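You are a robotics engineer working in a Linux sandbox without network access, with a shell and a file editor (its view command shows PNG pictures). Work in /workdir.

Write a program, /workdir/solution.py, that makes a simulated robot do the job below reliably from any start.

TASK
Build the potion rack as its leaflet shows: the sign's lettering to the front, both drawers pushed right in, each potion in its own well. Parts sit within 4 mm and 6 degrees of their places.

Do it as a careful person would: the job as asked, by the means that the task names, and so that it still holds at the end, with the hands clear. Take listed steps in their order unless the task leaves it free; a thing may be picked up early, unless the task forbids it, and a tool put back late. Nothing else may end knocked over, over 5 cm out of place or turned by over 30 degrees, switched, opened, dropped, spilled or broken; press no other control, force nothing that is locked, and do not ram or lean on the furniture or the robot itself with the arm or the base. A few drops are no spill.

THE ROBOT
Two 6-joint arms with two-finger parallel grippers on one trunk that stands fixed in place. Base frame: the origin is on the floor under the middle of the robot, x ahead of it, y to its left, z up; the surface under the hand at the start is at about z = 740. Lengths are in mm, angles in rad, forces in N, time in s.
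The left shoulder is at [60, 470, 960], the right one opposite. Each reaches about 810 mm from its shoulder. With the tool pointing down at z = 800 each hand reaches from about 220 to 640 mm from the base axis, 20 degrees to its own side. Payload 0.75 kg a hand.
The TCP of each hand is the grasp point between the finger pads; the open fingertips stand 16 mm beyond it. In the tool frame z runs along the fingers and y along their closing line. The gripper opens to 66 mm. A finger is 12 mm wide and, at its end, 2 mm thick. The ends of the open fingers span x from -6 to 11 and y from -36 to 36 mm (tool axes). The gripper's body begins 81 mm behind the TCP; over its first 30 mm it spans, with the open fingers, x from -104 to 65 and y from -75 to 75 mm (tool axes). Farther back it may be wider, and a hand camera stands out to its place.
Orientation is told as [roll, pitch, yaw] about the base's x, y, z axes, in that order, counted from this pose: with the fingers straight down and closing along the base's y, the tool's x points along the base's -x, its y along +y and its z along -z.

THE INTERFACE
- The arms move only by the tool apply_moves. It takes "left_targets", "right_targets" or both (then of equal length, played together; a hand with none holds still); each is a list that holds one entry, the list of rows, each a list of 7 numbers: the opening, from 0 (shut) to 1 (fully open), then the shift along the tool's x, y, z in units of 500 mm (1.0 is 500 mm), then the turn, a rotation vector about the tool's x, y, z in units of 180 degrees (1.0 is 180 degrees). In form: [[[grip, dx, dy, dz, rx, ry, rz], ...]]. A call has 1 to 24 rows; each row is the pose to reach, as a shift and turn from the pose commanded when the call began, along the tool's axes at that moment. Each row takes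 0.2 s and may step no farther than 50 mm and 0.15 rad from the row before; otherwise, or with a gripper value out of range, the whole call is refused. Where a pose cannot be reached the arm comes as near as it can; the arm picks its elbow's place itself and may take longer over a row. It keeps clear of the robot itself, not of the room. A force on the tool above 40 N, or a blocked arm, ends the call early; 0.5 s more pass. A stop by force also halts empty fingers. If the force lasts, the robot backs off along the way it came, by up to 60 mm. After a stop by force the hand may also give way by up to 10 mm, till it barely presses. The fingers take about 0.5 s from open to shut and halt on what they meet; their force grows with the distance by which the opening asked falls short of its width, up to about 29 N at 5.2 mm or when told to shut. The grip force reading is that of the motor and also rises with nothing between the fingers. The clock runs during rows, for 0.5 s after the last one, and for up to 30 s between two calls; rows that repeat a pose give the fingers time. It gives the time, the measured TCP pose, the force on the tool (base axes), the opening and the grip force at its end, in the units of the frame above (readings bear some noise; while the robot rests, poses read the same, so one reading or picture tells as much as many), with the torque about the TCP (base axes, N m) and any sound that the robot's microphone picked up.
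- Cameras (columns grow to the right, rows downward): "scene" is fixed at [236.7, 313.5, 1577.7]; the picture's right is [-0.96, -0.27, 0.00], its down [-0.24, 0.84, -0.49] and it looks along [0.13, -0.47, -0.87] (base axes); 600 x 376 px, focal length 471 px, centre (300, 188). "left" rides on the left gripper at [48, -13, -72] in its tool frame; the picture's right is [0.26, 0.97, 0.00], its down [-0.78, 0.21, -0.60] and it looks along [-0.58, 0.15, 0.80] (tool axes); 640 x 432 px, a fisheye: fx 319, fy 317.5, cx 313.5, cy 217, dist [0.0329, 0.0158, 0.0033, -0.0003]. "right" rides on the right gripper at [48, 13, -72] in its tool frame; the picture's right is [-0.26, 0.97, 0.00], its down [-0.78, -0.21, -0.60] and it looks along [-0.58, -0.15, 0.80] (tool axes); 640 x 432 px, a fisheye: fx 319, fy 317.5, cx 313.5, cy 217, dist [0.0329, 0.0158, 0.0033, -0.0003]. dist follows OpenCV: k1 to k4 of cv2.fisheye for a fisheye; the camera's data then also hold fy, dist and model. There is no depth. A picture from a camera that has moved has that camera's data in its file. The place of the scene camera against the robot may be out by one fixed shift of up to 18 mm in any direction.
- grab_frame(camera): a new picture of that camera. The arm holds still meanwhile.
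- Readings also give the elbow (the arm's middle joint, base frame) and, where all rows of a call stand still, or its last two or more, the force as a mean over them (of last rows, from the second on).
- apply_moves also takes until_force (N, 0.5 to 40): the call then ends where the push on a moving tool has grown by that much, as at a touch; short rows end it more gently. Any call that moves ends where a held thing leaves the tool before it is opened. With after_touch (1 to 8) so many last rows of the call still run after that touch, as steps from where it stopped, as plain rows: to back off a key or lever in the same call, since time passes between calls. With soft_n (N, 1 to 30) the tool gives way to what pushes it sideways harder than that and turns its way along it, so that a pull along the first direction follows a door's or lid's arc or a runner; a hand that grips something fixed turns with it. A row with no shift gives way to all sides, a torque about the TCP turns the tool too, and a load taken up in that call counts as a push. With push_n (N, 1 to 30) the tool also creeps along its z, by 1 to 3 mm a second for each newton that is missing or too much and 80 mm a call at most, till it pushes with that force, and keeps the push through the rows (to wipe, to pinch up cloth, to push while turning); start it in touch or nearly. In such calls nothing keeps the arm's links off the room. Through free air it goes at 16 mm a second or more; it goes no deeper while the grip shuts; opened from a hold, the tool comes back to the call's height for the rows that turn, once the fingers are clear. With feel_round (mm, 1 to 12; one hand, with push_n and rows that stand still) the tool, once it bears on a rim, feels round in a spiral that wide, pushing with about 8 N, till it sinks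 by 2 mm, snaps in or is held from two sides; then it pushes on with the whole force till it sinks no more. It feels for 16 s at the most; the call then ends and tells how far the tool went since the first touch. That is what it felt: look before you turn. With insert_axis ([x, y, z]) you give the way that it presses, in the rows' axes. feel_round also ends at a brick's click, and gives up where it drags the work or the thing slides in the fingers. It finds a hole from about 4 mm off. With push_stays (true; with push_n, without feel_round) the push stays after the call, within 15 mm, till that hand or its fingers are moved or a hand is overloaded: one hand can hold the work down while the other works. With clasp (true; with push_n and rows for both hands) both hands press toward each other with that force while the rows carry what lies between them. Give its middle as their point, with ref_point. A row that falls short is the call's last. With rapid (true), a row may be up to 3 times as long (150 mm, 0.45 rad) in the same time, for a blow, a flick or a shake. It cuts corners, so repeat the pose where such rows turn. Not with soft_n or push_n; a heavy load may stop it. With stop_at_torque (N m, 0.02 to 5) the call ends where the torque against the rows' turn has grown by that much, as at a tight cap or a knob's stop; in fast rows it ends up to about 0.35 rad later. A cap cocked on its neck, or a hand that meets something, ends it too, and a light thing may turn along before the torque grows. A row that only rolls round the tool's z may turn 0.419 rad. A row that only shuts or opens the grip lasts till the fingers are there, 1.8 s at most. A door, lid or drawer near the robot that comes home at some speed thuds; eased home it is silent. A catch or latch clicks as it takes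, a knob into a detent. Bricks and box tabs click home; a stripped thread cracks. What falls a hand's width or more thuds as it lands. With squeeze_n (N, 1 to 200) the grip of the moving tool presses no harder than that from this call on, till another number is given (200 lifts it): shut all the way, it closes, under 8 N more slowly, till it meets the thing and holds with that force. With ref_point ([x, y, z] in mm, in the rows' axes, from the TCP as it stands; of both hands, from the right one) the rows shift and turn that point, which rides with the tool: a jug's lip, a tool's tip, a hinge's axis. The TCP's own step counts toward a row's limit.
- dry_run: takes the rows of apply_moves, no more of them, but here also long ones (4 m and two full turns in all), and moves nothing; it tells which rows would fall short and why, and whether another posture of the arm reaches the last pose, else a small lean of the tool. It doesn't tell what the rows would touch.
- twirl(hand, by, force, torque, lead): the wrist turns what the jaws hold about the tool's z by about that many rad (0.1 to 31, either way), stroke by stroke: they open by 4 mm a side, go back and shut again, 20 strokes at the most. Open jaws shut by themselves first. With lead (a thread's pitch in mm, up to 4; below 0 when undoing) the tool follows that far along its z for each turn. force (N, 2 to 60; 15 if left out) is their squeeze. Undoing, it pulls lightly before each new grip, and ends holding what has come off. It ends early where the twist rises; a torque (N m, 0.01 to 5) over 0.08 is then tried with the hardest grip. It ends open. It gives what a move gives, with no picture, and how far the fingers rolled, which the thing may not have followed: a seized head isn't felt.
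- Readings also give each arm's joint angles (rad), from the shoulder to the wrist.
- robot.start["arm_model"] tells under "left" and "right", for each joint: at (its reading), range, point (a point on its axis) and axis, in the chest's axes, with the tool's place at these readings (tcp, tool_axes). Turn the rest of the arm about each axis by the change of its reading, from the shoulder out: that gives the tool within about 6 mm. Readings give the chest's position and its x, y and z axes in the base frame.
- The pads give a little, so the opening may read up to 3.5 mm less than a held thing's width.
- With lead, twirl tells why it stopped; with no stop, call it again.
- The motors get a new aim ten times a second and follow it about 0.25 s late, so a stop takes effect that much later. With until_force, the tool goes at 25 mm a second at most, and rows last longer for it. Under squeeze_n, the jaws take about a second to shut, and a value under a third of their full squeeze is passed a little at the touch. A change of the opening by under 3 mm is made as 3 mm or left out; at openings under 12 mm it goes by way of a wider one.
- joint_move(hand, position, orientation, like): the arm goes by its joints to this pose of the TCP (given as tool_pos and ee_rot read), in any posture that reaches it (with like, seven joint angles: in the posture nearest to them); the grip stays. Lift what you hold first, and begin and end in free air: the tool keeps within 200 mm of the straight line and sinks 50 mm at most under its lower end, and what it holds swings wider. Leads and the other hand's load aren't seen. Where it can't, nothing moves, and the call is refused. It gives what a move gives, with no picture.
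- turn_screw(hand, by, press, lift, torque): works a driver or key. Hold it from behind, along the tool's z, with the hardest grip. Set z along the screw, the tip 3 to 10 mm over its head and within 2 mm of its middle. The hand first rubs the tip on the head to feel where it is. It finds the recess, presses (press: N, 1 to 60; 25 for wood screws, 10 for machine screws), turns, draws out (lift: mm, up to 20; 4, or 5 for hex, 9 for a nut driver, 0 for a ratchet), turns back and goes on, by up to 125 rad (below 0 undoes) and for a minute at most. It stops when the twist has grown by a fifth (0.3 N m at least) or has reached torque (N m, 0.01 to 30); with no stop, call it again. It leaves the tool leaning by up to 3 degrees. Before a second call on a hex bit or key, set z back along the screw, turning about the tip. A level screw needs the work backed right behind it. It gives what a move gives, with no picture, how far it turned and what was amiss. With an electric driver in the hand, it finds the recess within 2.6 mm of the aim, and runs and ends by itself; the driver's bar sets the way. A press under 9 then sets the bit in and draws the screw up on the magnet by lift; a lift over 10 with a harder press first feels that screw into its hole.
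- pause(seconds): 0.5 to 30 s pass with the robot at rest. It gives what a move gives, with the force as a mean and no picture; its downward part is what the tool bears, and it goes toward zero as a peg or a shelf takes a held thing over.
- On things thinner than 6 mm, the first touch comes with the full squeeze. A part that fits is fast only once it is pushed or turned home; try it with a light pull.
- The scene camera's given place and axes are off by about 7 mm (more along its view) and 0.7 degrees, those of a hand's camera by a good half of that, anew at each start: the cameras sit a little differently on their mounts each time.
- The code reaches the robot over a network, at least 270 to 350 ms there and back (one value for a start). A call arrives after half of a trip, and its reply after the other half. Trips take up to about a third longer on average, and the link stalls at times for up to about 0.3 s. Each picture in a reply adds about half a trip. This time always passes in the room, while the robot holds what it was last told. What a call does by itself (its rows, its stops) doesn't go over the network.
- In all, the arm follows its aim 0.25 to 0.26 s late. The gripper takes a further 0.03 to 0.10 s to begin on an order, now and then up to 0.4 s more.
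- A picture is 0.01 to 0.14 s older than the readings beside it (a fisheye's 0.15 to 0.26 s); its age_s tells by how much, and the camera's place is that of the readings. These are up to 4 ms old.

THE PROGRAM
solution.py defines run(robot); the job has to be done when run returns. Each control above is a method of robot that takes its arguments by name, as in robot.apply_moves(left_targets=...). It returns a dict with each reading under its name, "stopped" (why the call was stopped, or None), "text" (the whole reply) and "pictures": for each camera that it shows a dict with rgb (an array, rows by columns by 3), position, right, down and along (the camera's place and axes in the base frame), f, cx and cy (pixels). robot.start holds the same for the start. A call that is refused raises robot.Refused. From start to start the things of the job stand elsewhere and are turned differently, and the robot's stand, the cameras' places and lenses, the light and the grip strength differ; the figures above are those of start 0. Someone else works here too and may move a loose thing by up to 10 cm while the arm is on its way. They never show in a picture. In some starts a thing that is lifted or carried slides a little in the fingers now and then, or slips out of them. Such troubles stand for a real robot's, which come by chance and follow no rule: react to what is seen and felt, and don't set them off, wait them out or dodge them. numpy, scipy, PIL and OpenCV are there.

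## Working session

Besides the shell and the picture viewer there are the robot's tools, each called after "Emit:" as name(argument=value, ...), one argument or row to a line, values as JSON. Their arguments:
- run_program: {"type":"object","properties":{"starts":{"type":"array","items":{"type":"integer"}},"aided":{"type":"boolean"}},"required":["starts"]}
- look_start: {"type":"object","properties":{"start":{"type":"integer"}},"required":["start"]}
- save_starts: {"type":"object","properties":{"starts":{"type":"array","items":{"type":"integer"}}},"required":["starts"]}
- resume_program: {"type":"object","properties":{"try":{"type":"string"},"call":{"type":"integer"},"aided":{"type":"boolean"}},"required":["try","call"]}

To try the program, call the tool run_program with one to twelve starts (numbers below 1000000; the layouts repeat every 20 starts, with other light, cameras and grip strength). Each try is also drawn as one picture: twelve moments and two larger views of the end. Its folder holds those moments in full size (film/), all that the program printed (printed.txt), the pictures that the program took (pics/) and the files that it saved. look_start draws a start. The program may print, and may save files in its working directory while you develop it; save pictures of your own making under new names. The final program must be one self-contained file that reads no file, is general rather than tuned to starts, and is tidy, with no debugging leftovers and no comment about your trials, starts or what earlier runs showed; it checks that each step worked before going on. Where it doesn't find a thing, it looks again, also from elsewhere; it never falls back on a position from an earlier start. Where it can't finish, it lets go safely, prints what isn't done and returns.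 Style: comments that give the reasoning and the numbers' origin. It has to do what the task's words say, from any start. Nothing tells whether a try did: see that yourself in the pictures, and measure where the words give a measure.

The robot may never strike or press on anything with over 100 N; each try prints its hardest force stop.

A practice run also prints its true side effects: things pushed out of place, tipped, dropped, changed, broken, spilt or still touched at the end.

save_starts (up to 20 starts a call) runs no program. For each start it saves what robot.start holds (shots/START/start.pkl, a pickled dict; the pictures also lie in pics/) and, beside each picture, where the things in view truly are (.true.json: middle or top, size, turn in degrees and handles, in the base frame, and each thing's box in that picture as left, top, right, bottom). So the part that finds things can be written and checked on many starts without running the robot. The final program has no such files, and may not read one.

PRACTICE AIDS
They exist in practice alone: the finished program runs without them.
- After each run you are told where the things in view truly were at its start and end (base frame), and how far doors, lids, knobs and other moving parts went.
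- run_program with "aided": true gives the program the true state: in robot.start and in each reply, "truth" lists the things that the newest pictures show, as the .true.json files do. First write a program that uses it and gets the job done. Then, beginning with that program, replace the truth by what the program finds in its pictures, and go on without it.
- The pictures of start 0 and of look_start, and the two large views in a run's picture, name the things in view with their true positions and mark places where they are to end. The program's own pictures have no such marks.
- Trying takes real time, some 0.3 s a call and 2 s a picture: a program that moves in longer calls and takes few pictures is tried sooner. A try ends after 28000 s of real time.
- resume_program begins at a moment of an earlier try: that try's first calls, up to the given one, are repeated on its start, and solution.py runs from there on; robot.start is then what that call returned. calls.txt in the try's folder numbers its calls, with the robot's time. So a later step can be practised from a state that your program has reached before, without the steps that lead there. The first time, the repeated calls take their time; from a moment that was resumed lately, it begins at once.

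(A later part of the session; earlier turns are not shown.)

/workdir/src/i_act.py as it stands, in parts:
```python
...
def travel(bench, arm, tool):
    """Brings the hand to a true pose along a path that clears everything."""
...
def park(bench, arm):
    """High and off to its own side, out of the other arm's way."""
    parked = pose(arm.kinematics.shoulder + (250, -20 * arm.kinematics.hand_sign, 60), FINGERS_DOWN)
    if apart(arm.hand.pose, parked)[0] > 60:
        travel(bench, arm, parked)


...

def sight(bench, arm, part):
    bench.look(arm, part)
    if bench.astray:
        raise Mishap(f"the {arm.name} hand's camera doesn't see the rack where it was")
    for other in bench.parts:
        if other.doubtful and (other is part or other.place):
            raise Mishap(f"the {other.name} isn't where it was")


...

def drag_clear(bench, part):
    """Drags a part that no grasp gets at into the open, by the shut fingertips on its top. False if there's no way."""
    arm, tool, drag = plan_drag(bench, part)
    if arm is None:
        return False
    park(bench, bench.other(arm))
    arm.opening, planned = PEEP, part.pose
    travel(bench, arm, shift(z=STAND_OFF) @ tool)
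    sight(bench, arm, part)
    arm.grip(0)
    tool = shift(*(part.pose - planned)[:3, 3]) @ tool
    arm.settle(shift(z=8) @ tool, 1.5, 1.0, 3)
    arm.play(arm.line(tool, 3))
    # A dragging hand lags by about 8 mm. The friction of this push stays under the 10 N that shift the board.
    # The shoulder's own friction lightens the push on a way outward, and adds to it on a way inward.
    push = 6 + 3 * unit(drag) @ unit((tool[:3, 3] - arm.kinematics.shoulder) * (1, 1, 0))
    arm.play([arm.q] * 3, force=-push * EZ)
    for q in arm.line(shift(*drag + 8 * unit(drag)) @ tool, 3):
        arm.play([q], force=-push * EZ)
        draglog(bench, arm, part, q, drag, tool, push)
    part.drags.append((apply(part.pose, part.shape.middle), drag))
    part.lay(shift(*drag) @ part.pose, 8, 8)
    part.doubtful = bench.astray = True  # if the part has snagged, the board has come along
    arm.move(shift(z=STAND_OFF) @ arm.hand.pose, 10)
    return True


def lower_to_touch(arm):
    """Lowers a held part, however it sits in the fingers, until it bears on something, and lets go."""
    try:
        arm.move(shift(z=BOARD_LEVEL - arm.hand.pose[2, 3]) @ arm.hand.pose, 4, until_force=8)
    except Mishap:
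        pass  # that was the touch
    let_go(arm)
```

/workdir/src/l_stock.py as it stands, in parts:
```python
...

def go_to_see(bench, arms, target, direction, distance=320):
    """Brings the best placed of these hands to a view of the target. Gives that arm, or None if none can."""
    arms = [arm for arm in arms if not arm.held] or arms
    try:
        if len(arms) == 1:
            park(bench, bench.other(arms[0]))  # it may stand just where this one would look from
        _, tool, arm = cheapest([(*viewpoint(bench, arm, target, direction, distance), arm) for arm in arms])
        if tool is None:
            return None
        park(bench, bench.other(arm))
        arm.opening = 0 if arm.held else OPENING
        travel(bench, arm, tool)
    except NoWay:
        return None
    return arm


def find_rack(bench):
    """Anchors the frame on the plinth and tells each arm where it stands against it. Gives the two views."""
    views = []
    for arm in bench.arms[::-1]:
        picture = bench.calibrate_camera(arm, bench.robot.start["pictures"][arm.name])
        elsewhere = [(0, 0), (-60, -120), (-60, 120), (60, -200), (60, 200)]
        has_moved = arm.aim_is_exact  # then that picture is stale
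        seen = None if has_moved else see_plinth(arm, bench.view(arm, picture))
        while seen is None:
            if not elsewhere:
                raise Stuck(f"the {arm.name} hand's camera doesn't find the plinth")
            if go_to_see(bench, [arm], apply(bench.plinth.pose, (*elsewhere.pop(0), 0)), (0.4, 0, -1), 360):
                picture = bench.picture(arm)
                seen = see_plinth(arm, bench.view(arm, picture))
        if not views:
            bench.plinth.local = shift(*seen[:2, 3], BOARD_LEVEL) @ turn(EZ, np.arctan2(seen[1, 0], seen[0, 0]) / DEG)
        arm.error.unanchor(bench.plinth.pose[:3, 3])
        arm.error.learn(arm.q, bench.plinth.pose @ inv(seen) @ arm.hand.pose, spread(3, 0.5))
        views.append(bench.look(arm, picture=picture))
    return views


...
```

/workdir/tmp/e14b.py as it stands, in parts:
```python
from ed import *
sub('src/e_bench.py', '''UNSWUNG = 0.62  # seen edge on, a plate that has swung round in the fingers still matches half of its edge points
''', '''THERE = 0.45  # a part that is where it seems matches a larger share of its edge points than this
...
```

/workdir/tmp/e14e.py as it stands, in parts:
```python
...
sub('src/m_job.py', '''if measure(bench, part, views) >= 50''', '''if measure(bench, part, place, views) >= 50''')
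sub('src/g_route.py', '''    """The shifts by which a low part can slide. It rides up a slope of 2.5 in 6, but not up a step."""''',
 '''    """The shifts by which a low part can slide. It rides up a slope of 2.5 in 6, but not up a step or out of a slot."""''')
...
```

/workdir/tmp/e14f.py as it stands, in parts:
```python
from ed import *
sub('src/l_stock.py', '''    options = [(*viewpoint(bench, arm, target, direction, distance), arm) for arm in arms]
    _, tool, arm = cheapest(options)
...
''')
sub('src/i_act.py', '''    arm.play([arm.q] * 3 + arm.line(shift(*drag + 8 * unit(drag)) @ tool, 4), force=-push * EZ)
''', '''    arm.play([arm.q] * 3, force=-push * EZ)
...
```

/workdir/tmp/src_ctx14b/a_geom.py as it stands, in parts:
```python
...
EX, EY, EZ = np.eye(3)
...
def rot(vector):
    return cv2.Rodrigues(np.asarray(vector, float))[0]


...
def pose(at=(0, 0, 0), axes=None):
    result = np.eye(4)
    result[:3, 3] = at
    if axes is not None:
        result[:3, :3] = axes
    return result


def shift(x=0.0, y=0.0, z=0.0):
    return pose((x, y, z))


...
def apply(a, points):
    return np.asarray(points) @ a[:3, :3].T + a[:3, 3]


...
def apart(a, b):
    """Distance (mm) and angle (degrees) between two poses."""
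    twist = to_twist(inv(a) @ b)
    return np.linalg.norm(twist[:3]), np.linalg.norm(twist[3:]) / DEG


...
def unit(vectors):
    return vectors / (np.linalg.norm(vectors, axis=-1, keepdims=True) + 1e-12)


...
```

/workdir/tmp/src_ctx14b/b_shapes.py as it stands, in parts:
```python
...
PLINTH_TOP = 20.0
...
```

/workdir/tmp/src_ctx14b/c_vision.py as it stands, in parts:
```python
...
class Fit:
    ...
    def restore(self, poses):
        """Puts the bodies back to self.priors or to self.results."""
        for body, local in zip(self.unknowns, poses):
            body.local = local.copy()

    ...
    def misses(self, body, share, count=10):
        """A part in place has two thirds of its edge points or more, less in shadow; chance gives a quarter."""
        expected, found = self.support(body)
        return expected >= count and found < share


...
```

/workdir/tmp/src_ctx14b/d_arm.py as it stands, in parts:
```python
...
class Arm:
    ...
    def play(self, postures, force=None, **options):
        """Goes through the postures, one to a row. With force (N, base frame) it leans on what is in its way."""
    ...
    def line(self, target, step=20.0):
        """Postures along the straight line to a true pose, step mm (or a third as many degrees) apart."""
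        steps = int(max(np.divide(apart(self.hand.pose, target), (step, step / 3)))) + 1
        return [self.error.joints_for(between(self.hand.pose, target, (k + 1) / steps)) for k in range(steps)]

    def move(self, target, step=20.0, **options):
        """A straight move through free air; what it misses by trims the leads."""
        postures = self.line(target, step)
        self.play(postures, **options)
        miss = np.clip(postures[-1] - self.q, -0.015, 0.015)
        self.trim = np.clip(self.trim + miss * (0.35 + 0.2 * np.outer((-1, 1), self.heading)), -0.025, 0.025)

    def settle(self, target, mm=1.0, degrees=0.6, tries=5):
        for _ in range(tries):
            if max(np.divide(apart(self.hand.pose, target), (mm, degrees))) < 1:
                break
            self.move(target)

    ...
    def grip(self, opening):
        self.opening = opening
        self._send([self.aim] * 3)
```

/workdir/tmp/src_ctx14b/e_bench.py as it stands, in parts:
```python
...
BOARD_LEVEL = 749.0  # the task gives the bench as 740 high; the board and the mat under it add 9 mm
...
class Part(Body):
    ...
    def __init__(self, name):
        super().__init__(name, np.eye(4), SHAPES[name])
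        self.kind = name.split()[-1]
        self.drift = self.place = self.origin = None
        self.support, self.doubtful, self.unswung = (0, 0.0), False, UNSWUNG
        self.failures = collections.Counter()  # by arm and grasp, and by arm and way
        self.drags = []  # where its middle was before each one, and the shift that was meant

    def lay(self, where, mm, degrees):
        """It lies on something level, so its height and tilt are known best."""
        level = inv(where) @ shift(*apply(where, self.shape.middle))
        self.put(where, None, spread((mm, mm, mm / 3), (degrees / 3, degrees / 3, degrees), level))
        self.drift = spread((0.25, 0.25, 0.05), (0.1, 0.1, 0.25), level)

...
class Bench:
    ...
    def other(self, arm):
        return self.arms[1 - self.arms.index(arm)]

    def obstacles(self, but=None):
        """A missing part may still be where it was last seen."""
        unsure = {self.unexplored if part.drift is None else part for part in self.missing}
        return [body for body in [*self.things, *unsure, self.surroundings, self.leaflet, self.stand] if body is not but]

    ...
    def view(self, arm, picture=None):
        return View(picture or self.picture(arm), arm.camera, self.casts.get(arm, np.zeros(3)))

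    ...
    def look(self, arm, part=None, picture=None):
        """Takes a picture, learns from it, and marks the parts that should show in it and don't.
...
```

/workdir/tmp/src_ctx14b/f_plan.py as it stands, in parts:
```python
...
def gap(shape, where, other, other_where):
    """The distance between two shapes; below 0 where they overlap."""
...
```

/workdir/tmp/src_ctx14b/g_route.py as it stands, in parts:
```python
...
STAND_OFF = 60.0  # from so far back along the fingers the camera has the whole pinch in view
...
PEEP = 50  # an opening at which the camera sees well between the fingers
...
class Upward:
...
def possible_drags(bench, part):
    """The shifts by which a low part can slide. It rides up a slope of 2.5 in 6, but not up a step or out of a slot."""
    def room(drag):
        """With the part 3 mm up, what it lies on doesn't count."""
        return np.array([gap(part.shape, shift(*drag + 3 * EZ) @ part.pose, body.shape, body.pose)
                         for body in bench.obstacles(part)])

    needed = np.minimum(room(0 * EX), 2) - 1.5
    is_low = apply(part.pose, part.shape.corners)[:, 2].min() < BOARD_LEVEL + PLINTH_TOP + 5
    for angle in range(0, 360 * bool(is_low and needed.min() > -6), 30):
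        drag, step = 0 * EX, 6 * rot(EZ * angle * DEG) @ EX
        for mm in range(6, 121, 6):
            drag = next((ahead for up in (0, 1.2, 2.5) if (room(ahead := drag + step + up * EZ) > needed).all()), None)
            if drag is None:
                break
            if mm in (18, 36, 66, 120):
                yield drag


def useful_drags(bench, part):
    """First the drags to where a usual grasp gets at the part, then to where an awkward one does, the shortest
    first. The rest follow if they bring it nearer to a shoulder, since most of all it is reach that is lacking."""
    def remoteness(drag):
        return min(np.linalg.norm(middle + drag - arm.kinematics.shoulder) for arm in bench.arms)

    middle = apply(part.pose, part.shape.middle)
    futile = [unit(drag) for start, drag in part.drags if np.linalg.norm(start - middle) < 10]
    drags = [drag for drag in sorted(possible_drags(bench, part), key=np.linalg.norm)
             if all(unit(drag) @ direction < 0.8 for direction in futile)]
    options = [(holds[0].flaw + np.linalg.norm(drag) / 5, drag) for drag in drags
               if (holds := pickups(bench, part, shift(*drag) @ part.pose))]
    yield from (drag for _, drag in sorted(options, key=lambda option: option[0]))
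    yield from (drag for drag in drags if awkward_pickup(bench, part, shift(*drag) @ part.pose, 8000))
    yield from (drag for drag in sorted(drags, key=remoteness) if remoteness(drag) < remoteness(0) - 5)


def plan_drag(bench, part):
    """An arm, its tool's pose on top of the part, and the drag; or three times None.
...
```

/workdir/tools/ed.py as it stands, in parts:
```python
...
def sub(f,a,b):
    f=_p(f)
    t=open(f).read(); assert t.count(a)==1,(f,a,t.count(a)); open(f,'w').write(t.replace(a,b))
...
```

```bash
cd /workdir && cat > tmp/e14g.py <<'EOF'
from ed import *
s=open('src/l_stock.py').read()
a=s.index('def go_to_see('); b=s.index('def find_rack(')
fn=s[a:b]; open('src/l_stock.py','w').write(s[:a]+s[b:])
sub('src/i_act.py','def sight(bench, arm, part):',fn+'def sight(bench, arm, part):')
s=open('src/i_act.py').read()
a=s.index('def drag_clear('); b=s.index('def lower_to_touch(')
s=s[:a]+'''def board_has_moved(bench, arm):
    """Tells it from a picture by a hand that has stood still since its last one."""
    before = arm.hand.pose
    fit = bench.fit(arm, bench.view(arm))
    seems_moved = apart(before, arm.hand.pose)[0] > 1.5
    fit.restore(fit.priors)
    return seems_moved or fit.misses(bench.plinth, 0.5)


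def drag_clear(bench, part):
    """Drags a part that no grasp gets at into the open, by the shut fingertips on its top. False if there's no way.

    A part that snags takes the board along, so the other hand looks at that after every centimetre.
    """
    arm, tool, drag = plan_drag(bench, part)
    if arm is None:
        return False
    side = arm.kinematics.hand_sign
    watcher = go_to_see(bench, [bench.other(arm)], apply(bench.plinth.pose, (0, 90 * side, 30)), (0.4, -0.7 * side, -1), 380)
    if watcher:
        bench.look(watcher)
    else:
        park(bench, bench.other(arm))
    arm.opening, planned = PEEP, part.pose
    travel(bench, arm, shift(z=STAND_OFF) @ tool)
    sight(bench, arm, part)
    arm.grip(0)
    tool = shift(*(part.pose - planned)[:3, 3]) @ tool
    arm.settle(shift(z=8) @ tool, 1.5, 1.0, 3)
    arm.play(arm.line(tool, 3))
    # A dragging hand lags by about 8 mm. The shoulder's friction lightens the push on a way outward, and adds to it
    # on a way inward.
    push = -(6 + 3 * unit(drag) @ unit((tool[:3, 3] - arm.kinematics.shoulder) * (1, 1, 0))) * EZ
    arm.play([arm.q] * 3, force=push)
    postures, snagged = arm.line(shift(*drag + 8 * unit(drag)) @ tool, 3.3), False
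    while postures and not snagged:
        arm.play(postures[:3], force=push)
        postures, snagged = postures[3:], bool(watcher) and board_has_moved(bench, watcher)
    part.drags.append((apply(part.pose, part.shape.middle), drag, 10 + snagged * np.linalg.norm(drag)))
    part.lay(shift(*(arm.hand.pose - tool)[:2, 3]) @ part.pose, 8, 8)
    part.doubtful, bench.astray = True, snagged or not watcher
    arm.move(shift(z=STAND_OFF) @ arm.hand.pose, 10)
    return True


'''+s[b:]
open('src/i_act.py','w').write(s)
sub('src/e_bench.py','''        self.drags = []  # where its middle was before each one, and the shift that was meant
''','''        self.drags = []  # its middle before each one, the shift that was meant, and how far round there that is futile
''')
sub('src/g_route.py','''    futile = [unit(drag) for start, drag in part.drags if np.linalg.norm(start - middle) < 10]
''','''    futile = [unit(drag) for start, drag, radius in part.drags if np.linalg.norm(start - middle) < radius]
''')
sub('src/g_route.py','''        """With the part 3 mm up, what it lies on doesn't count."""
        return np.array([gap(part.shape, shift(*drag + 3 * EZ) @ part.pose, body.shape, body.pose)
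                         for body in bench.obstacles(part)])

    needed = np.minimum(room(0 * EX), 2) - 1.5
    is_low = apply(part.pose, part.shape.corners)[:, 2].min() < BOARD_LEVEL + PLINTH_TOP + 5
    for angle in range(0, 360 * bool(is_low and needed.min() > -6), 30):
''','''        """With the part 3 mm up, what it lies on doesn't count. If it leans, it may come down flat on the way."""
        return np.array([[gap(part.shape, where, body.shape, body.pose) for body in bench.obstacles(part)]
                         for where in (shift(*drag + 3 * EZ) @ part.pose, shift(*drag[:2], 3) @ flat)])

    def lowest(where):
        return apply(where, part.shape.corners)[:, 2].min()

    middle, up = apply(part.pose, part.shape.middle), part.pose[:3, np.abs(part.pose[2, :3]).argmax()]
    flat = pose(middle, rot(np.cross(up, EZ) / up[2])) @ shift(*-middle) @ part.pose
    flat = shift(z=max(lowest(part.pose), BOARD_LEVEL) - lowest(flat)) @ flat
    needed = np.minimum(room(0 * EX), 2) - 1.5
    is_loose = lowest(part.pose) < BOARD_LEVEL + PLINTH_TOP + 5 and needed[0].min() > -6
    for angle in range(0, 360 * bool(is_loose), 30):
''')
sub('src/g_route.py','''(room(ahead := drag + step + up * EZ) > needed).all()), None)''','''(room(ahead := drag + step + up * EZ) > needed).all()), None)''')
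EOF
./py tmp/e14g.py; sed -n '/^def possible_drags/,/^def useful/p' src/g_route.py; grep -n "def shift" -A3 src/a_geom.py; grep -n "hand_sign =" src/*.py; cat exp/back.py; cat tmp/bf.sh; sed -n 1,60p tmp/backfuzz.py
```

```text
def possible_drags(bench, part):
    """The shifts by which a low part can slide. It rides up a slope of 2.5 in 6, but not up a step or out of a slot."""
    def room(drag):
        """With the part 3 mm up, what it lies on doesn't count. If it leans, it may come down flat on the way."""
        return np.array([[gap(part.shape, where, body.shape, body.pose) for body in bench.obstacles(part)]
                         for where in (shift(*drag + 3 * EZ) @ part.pose, shift(*drag[:2], 3) @ flat)])

    def lowest(where):
        return apply(where, part.shape.corners)[:, 2].min()

    middle, up = apply(part.pose, part.shape.middle), part.pose[:3, np.abs(part.pose[2, :3]).argmax()]
    flat = pose(middle, rot(np.cross(up, EZ) / up[2])) @ shift(*-middle) @ part.pose
    flat = shift(z=max(lowest(part.pose), BOARD_LEVEL) - lowest(flat)) @ flat
    needed = np.minimum(room(0 * EX), 2) - 1.5
    is_loose = lowest(part.pose) < BOARD_LEVEL + PLINTH_TOP + 5 and needed[0].min() > -6
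    for angle in range(0, 360 * bool(is_loose), 30):
        drag, step = 0 * EX, 6 * rot(EZ * angle * DEG) @ EX
        for mm in range(6, 121, 6):
            drag = next((ahead for up in (0, 1.2, 2.5) if (room(ahead := drag + step + up * EZ) > needed).all()), None)
            if drag is None:
                break
            if mm in (18, 36, 66, 120):
                yield drag


def useful_drags(bench, part):
36:def shift(x=0.0, y=0.0, z=0.0):
37-    return pose((x, y, z))
38-
39-
src/a_geom.py:108:        self.hand_sign = np.sign(model["axis"][0][2])  # the left arm is the right one's mirror image
DROPS=collections.Counter({'sign':1,'side':1})
AREA={'sign':((105,122),(-230,-60),(15,70)),'divider':((85,120),(90,170),(20,50)),'side':((95,120),(120,300),(20,30))}
_travel=travel
def travel(b,arm,tool):
    part=arm.held
    if 'rng' not in DEV: DEV['rng']=np.random.default_rng(int(abs(sum(b.robot.start['left_tool_pos'])*1000)))
    r=DEV['rng']
    if part and DROPS[part.name]>0 and part.pose[2,2]>0.9 and arm.grasp.width<10:
        arm.resync()
        for _ in range(60):
            W=b.plinth.pose@shift(*[r.uniform(*a) for a in AREA[part.name]])@turn(EZ,r.normal(0,6))@turn(EY,8*(part.name=='sign'))@pose(axes=part.pose[:3,:3])
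            T=W@inv(part.local)
            if posture_flaw(arm,T[None])[0]<np.inf and room_at(b,arm,arm.error.joints_for(T))>4 and (path:=plan_path(b,arm,arm.error.joints_for(T))):
                DROPS[part.name]-=1;arm.trim[:]=0
                arm.play(path);print('DROP',part.name,'at',tw(inv(b.plinth.pose)@part.pose))
                arm.grip(min(arm.grasp.width+14,66))
                raise Mishap('dropped')
    return _travel(b,arm,tool)
announce('find_leaflet',lambda b:'')
def build(bench,steps):
    find_missing(bench,find_rack(bench))
    for step in steps[:1]+steps[4:5]:
        turns=0
        while places:=[p for p in step if not p.part]:
            turns+=1
            try:
                if turns>30: raise Stuck('too many')
                take_stock(bench);advance(bench,places)
            except Mishap as e:
                print(e)
            except Stuck as e:
                print('SKIP',places[0].title,e);withdraw(bench);bench.missing.clear();bench.vain_efforts=0;break
_plan_drag=plan_drag
def plan_drag(b,p):
    r=_plan_drag(b,p);print('drag',p.name,'at',apply(inv(b.plinth.pose)@p.pose,p.shape.middle).round(),'by',r[2]);return r
#!/bin/bash
# bf.sh kindsA a0 a1 kindsB b0 b1
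cd /workdir
OMP_NUM_THREADS=1 ./py tmp/backfuzz.py $1 $2 $3 > tmp/bf1.txt 2>&1 &
OMP_NUM_THREADS=1 ./py tmp/backfuzz.py $4 $5 $6 > tmp/bf2.txt 2>&1
wait; cat tmp/bf1.txt tmp/bf2.txt
"""Offline: a plate has fallen behind the rack or the rails; does the planner get it into its place?"""
import sys,os
a=sys.argv[1:];sys.argv=sys.argv[:1]
exec(open('/workdir/tmp/dropfuzz.py').read().split("if __name__=='__main__':\n    for seed")[0].replace('b.leaflet','b.true_leaflet'))
def make(seed,kind):
    r=np.random.default_rng(seed);st=int(r.integers(20));b=setup(st);b.true_leaflet=leaflet_body(b,r)
    steps=leaflet_steps(b.plinth)
    places=[pl for s in steps for pl in s]
    places[:2]=steps[0][::-1]
    k=r.choice([i for i,pl in enumerate(places) if pl.name.split()[-1]==kind])
    def next_part(pl):
        ps=[p for p in b.parts if p.name==pl.name and not p.place]
        return min(ps,key=lambda p:p.pose[0,3]+r.normal(0,20))
    for pl in places[:k]:
        p=next_part(pl);p.lay(pl.pose,.3,.3);settle_in(p,pl)
    pl=places[k];p=next_part(pl);p.origin=p.pose
    R=p.pose[:3,:3];ax=R[:,1] if kind=='sign' else R[:,0]
    if kind in('side','divider','sign'): R=rot(ax*r.choice((-1,1))*88*DEG)@R
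    elif kind=='potion': R=rot(EZ*r.uniform(0,7))@rot(EX*90*DEG)
    R=rot(r.normal(0,(2,2,12 if kind=='sign' else 35))*DEG)@R
    x,y={'sign':((105,150),(-250,0)),'side':((70,140),(60,360)),'divider':((90,150),(0,230)),'potion':((90,150),(-300,100))}[kind]
    c=apply(b.plinth.pose,(r.uniform(*x),r.uniform(*y),25))
    T=pose(c,R)@shift(*-p.shape.middle)
    p.lay(rest(b,p,T,r),.3,.3)
    return b,p,next(s for s in steps if pl in s),r,st
if 'find_leaflet' in globals():
    def find_leaflet(b):
        OUT.append('LEAF');b.leaflet=Body('leaflet',b.true_leaflet.local@shift(-2),SHAPES['leaflet'],b.plinth);return True
if __name__=='__main__':
    for seed in range(int(a[1]),int(a[2])):
        for kind in a[0].split(','): trial(seed,kind)
```

```bash
cd /workdir && ls src tools exp && wc -l src/*.py
```

```text
exp:
all1.py
back.py
ctl.py
dev.py
dragx.py
drop.py
drop2.py
leaf.py
one.py
plates.py
probe.py
short.py
side1.py
signlook.py
snap.py
survey.py
t1.py
trace.py

src:
a_geom.py
b_shapes.py
c_vision.py
d_arm.py
e_bench.py
f_plan.py
g_route.py
h_places.py
i_act.py
j_find.py
k_seat.py
l_stock.py
m_job.py

tools:
ba.py
build.py
dv.py
ed.py
mont.py
names.py
off.py
picat.py
plot.py
replay.py
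scan.py
touch.py
truth.py
vx.py
why.py
xlib.py
   151 src/a_geom.py
   254 src/b_shapes.py
   389 src/c_vision.py
   213 src/d_arm.py
   210 src/e_bench.py
   233 src/f_plan.py
   308 src/g_route.py
   116 src/h_places.py
   226 src/i_act.py
   226 src/j_find.py
   163 src/k_seat.py
   214 src/l_stock.py
   205 src/m_job.py
  2908 total
```

```bash
cd /workdir && diff -r tmp/src_ctx14b src | head -250
```

```text
diff -r tmp/src_ctx14b/e_bench.py src/e_bench.py
31c31
<         self.drags = []  # where its middle was before each one, and the shift that was meant
---
>         self.drags = []  # its middle before each one, the shift that was meant, and how far round there that is futile
diff -r tmp/src_ctx14b/g_route.py src/g_route.py
113,115c113,115
<         """With the part 3 mm up, what it lies on doesn't count."""
<         return np.array([gap(part.shape, shift(*drag + 3 * EZ) @ part.pose, body.shape, body.pose)
<                          for body in bench.obstacles(part)])
---
>         """With the part 3 mm up, what it lies on doesn't count. If it leans, it may come down flat on the way."""
>         return np.array([[gap(part.shape, where, body.shape, body.pose) for body in bench.obstacles(part)]
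>                          for where in (shift(*drag + 3 * EZ) @ part.pose, shift(*drag[:2], 3) @ flat)])
116a117,122
>     def lowest(where):
>         return apply(where, part.shape.corners)[:, 2].min()
> 
>     middle, up = apply(part.pose, part.shape.middle), part.pose[:3, np.abs(part.pose[2, :3]).argmax()]
>     flat = pose(middle, rot(np.cross(up, EZ) / up[2])) @ shift(*-middle) @ part.pose
>     flat = shift(z=max(lowest(part.pose), BOARD_LEVEL) - lowest(flat)) @ flat
118,119c124,125
<     is_low = apply(part.pose, part.shape.corners)[:, 2].min() < BOARD_LEVEL + PLINTH_TOP + 5
<     for angle in range(0, 360 * bool(is_low and needed.min() > -6), 30):
---
>     is_loose = lowest(part.pose) < BOARD_LEVEL + PLINTH_TOP + 5 and needed[0].min() > -6
>     for angle in range(0, 360 * bool(is_loose), 30):
136c142
<     futile = [unit(drag) for start, drag in part.drags if np.linalg.norm(start - middle) < 10]
---
>     futile = [unit(drag) for start, drag, radius in part.drags if np.linalg.norm(start - middle) < radius]
diff -r tmp/src_ctx14b/i_act.py src/i_act.py
43a44,60
> def go_to_see(bench, arms, target, direction, distance=320):
>     """Brings the best placed of these hands to a view of the target. Gives that arm, or None if none can."""
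>     arms = [arm for arm in arms if not arm.held] or arms
>     try:
>         if len(arms) == 1:
>             park(bench, bench.other(arms[0]))  # it may stand just where this one would look from
>         _, tool, arm = cheapest([(*viewpoint(bench, arm, target, direction, distance), arm) for arm in arms])
>         if tool is None:
>             return None
>         park(bench, bench.other(arm))
>         arm.opening = 0 if arm.held else OPENING
>         travel(bench, arm, tool)
>     except NoWay:
>         return None
>     return arm
> 
> 
157a175,183
> def board_has_moved(bench, arm):
>     """Tells it from a picture by a hand that has stood still since its last one."""
>     before = arm.hand.pose
>     fit = bench.fit(arm, bench.view(arm))
>     seems_moved = apart(before, arm.hand.pose)[0] > 1.5
>     fit.restore(fit.priors)
>     return seems_moved or fit.misses(bench.plinth, 0.5)
> 
> 
159c185,188
<     """Drags a part that no grasp gets at into the open, by the shut fingertips on its top. False if there's no way."""
---
>     """Drags a part that no grasp gets at into the open, by the shut fingertips on its top. False if there's no way.
> 
>     A part that snags takes the board along, so the other hand looks at that after every centimetre.
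>     """
163c192,197
<     park(bench, bench.other(arm))
---
>     side = arm.kinematics.hand_sign
>     watcher = go_to_see(bench, [bench.other(arm)], apply(bench.plinth.pose, (0, 90 * side, 30)), (0.4, -0.7 * side, -1), 380)
>     if watcher:
>         bench.look(watcher)
>     else:
>         park(bench, bench.other(arm))
171,177c205,215
<     # A dragging hand lags by about 8 mm. The friction of this push stays under the 10 N that shift the board.
<     # The shoulder's own friction lightens the push on a way outward, and adds to it on a way inward.
<     push = 6 + 3 * unit(drag) @ unit((tool[:3, 3] - arm.kinematics.shoulder) * (1, 1, 0))
<     arm.play([arm.q] * 3 + arm.line(shift(*drag + 8 * unit(drag)) @ tool, 4), force=-push * EZ)
<     part.drags.append((apply(part.pose, part.shape.middle), drag))
<     part.lay(shift(*drag) @ part.pose, 8, 8)
<     part.doubtful = bench.astray = True  # if the part has snagged, the board has come along
---
>     # A dragging hand lags by about 8 mm. The shoulder's friction lightens the push on a way outward, and adds to it
>     # on a way inward.
>     push = -(6 + 3 * unit(drag) @ unit((tool[:3, 3] - arm.kinematics.shoulder) * (1, 1, 0))) * EZ
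>     arm.play([arm.q] * 3, force=push)
>     postures, snagged = arm.line(shift(*drag + 8 * unit(drag)) @ tool, 3.3), False
>     while postures and not snagged:
>         arm.play(postures[:3], force=push)
>         postures, snagged = postures[3:], bool(watcher) and board_has_moved(bench, watcher)
>     part.drags.append((apply(part.pose, part.shape.middle), drag, 10 + snagged * np.linalg.norm(drag)))
>     part.lay(shift(*(arm.hand.pose - tool)[:2, 3]) @ part.pose, 8, 8)
>     part.doubtful, bench.astray = True, snagged or not watcher
diff -r tmp/src_ctx14b/l_stock.py src/l_stock.py
16,31d15
< def go_to_see(bench, arms, target, direction, distance=320):
<     """Brings the best placed of these hands to a view of the target. Gives that arm, or None if none can."""
<     arms = [arm for arm in arms if not arm.held] or arms
<     options = [(*viewpoint(bench, arm, target, direction, distance), arm) for arm in arms]
<     _, tool, arm = cheapest(options)
<     if tool is None:
<         return None
<     try:
<         park(bench, bench.other(arm))
<         arm.opening = 0 if arm.held else OPENING
<         travel(bench, arm, tool)
<     except NoWay:
<         return None
<     return arm
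< 
< 
```

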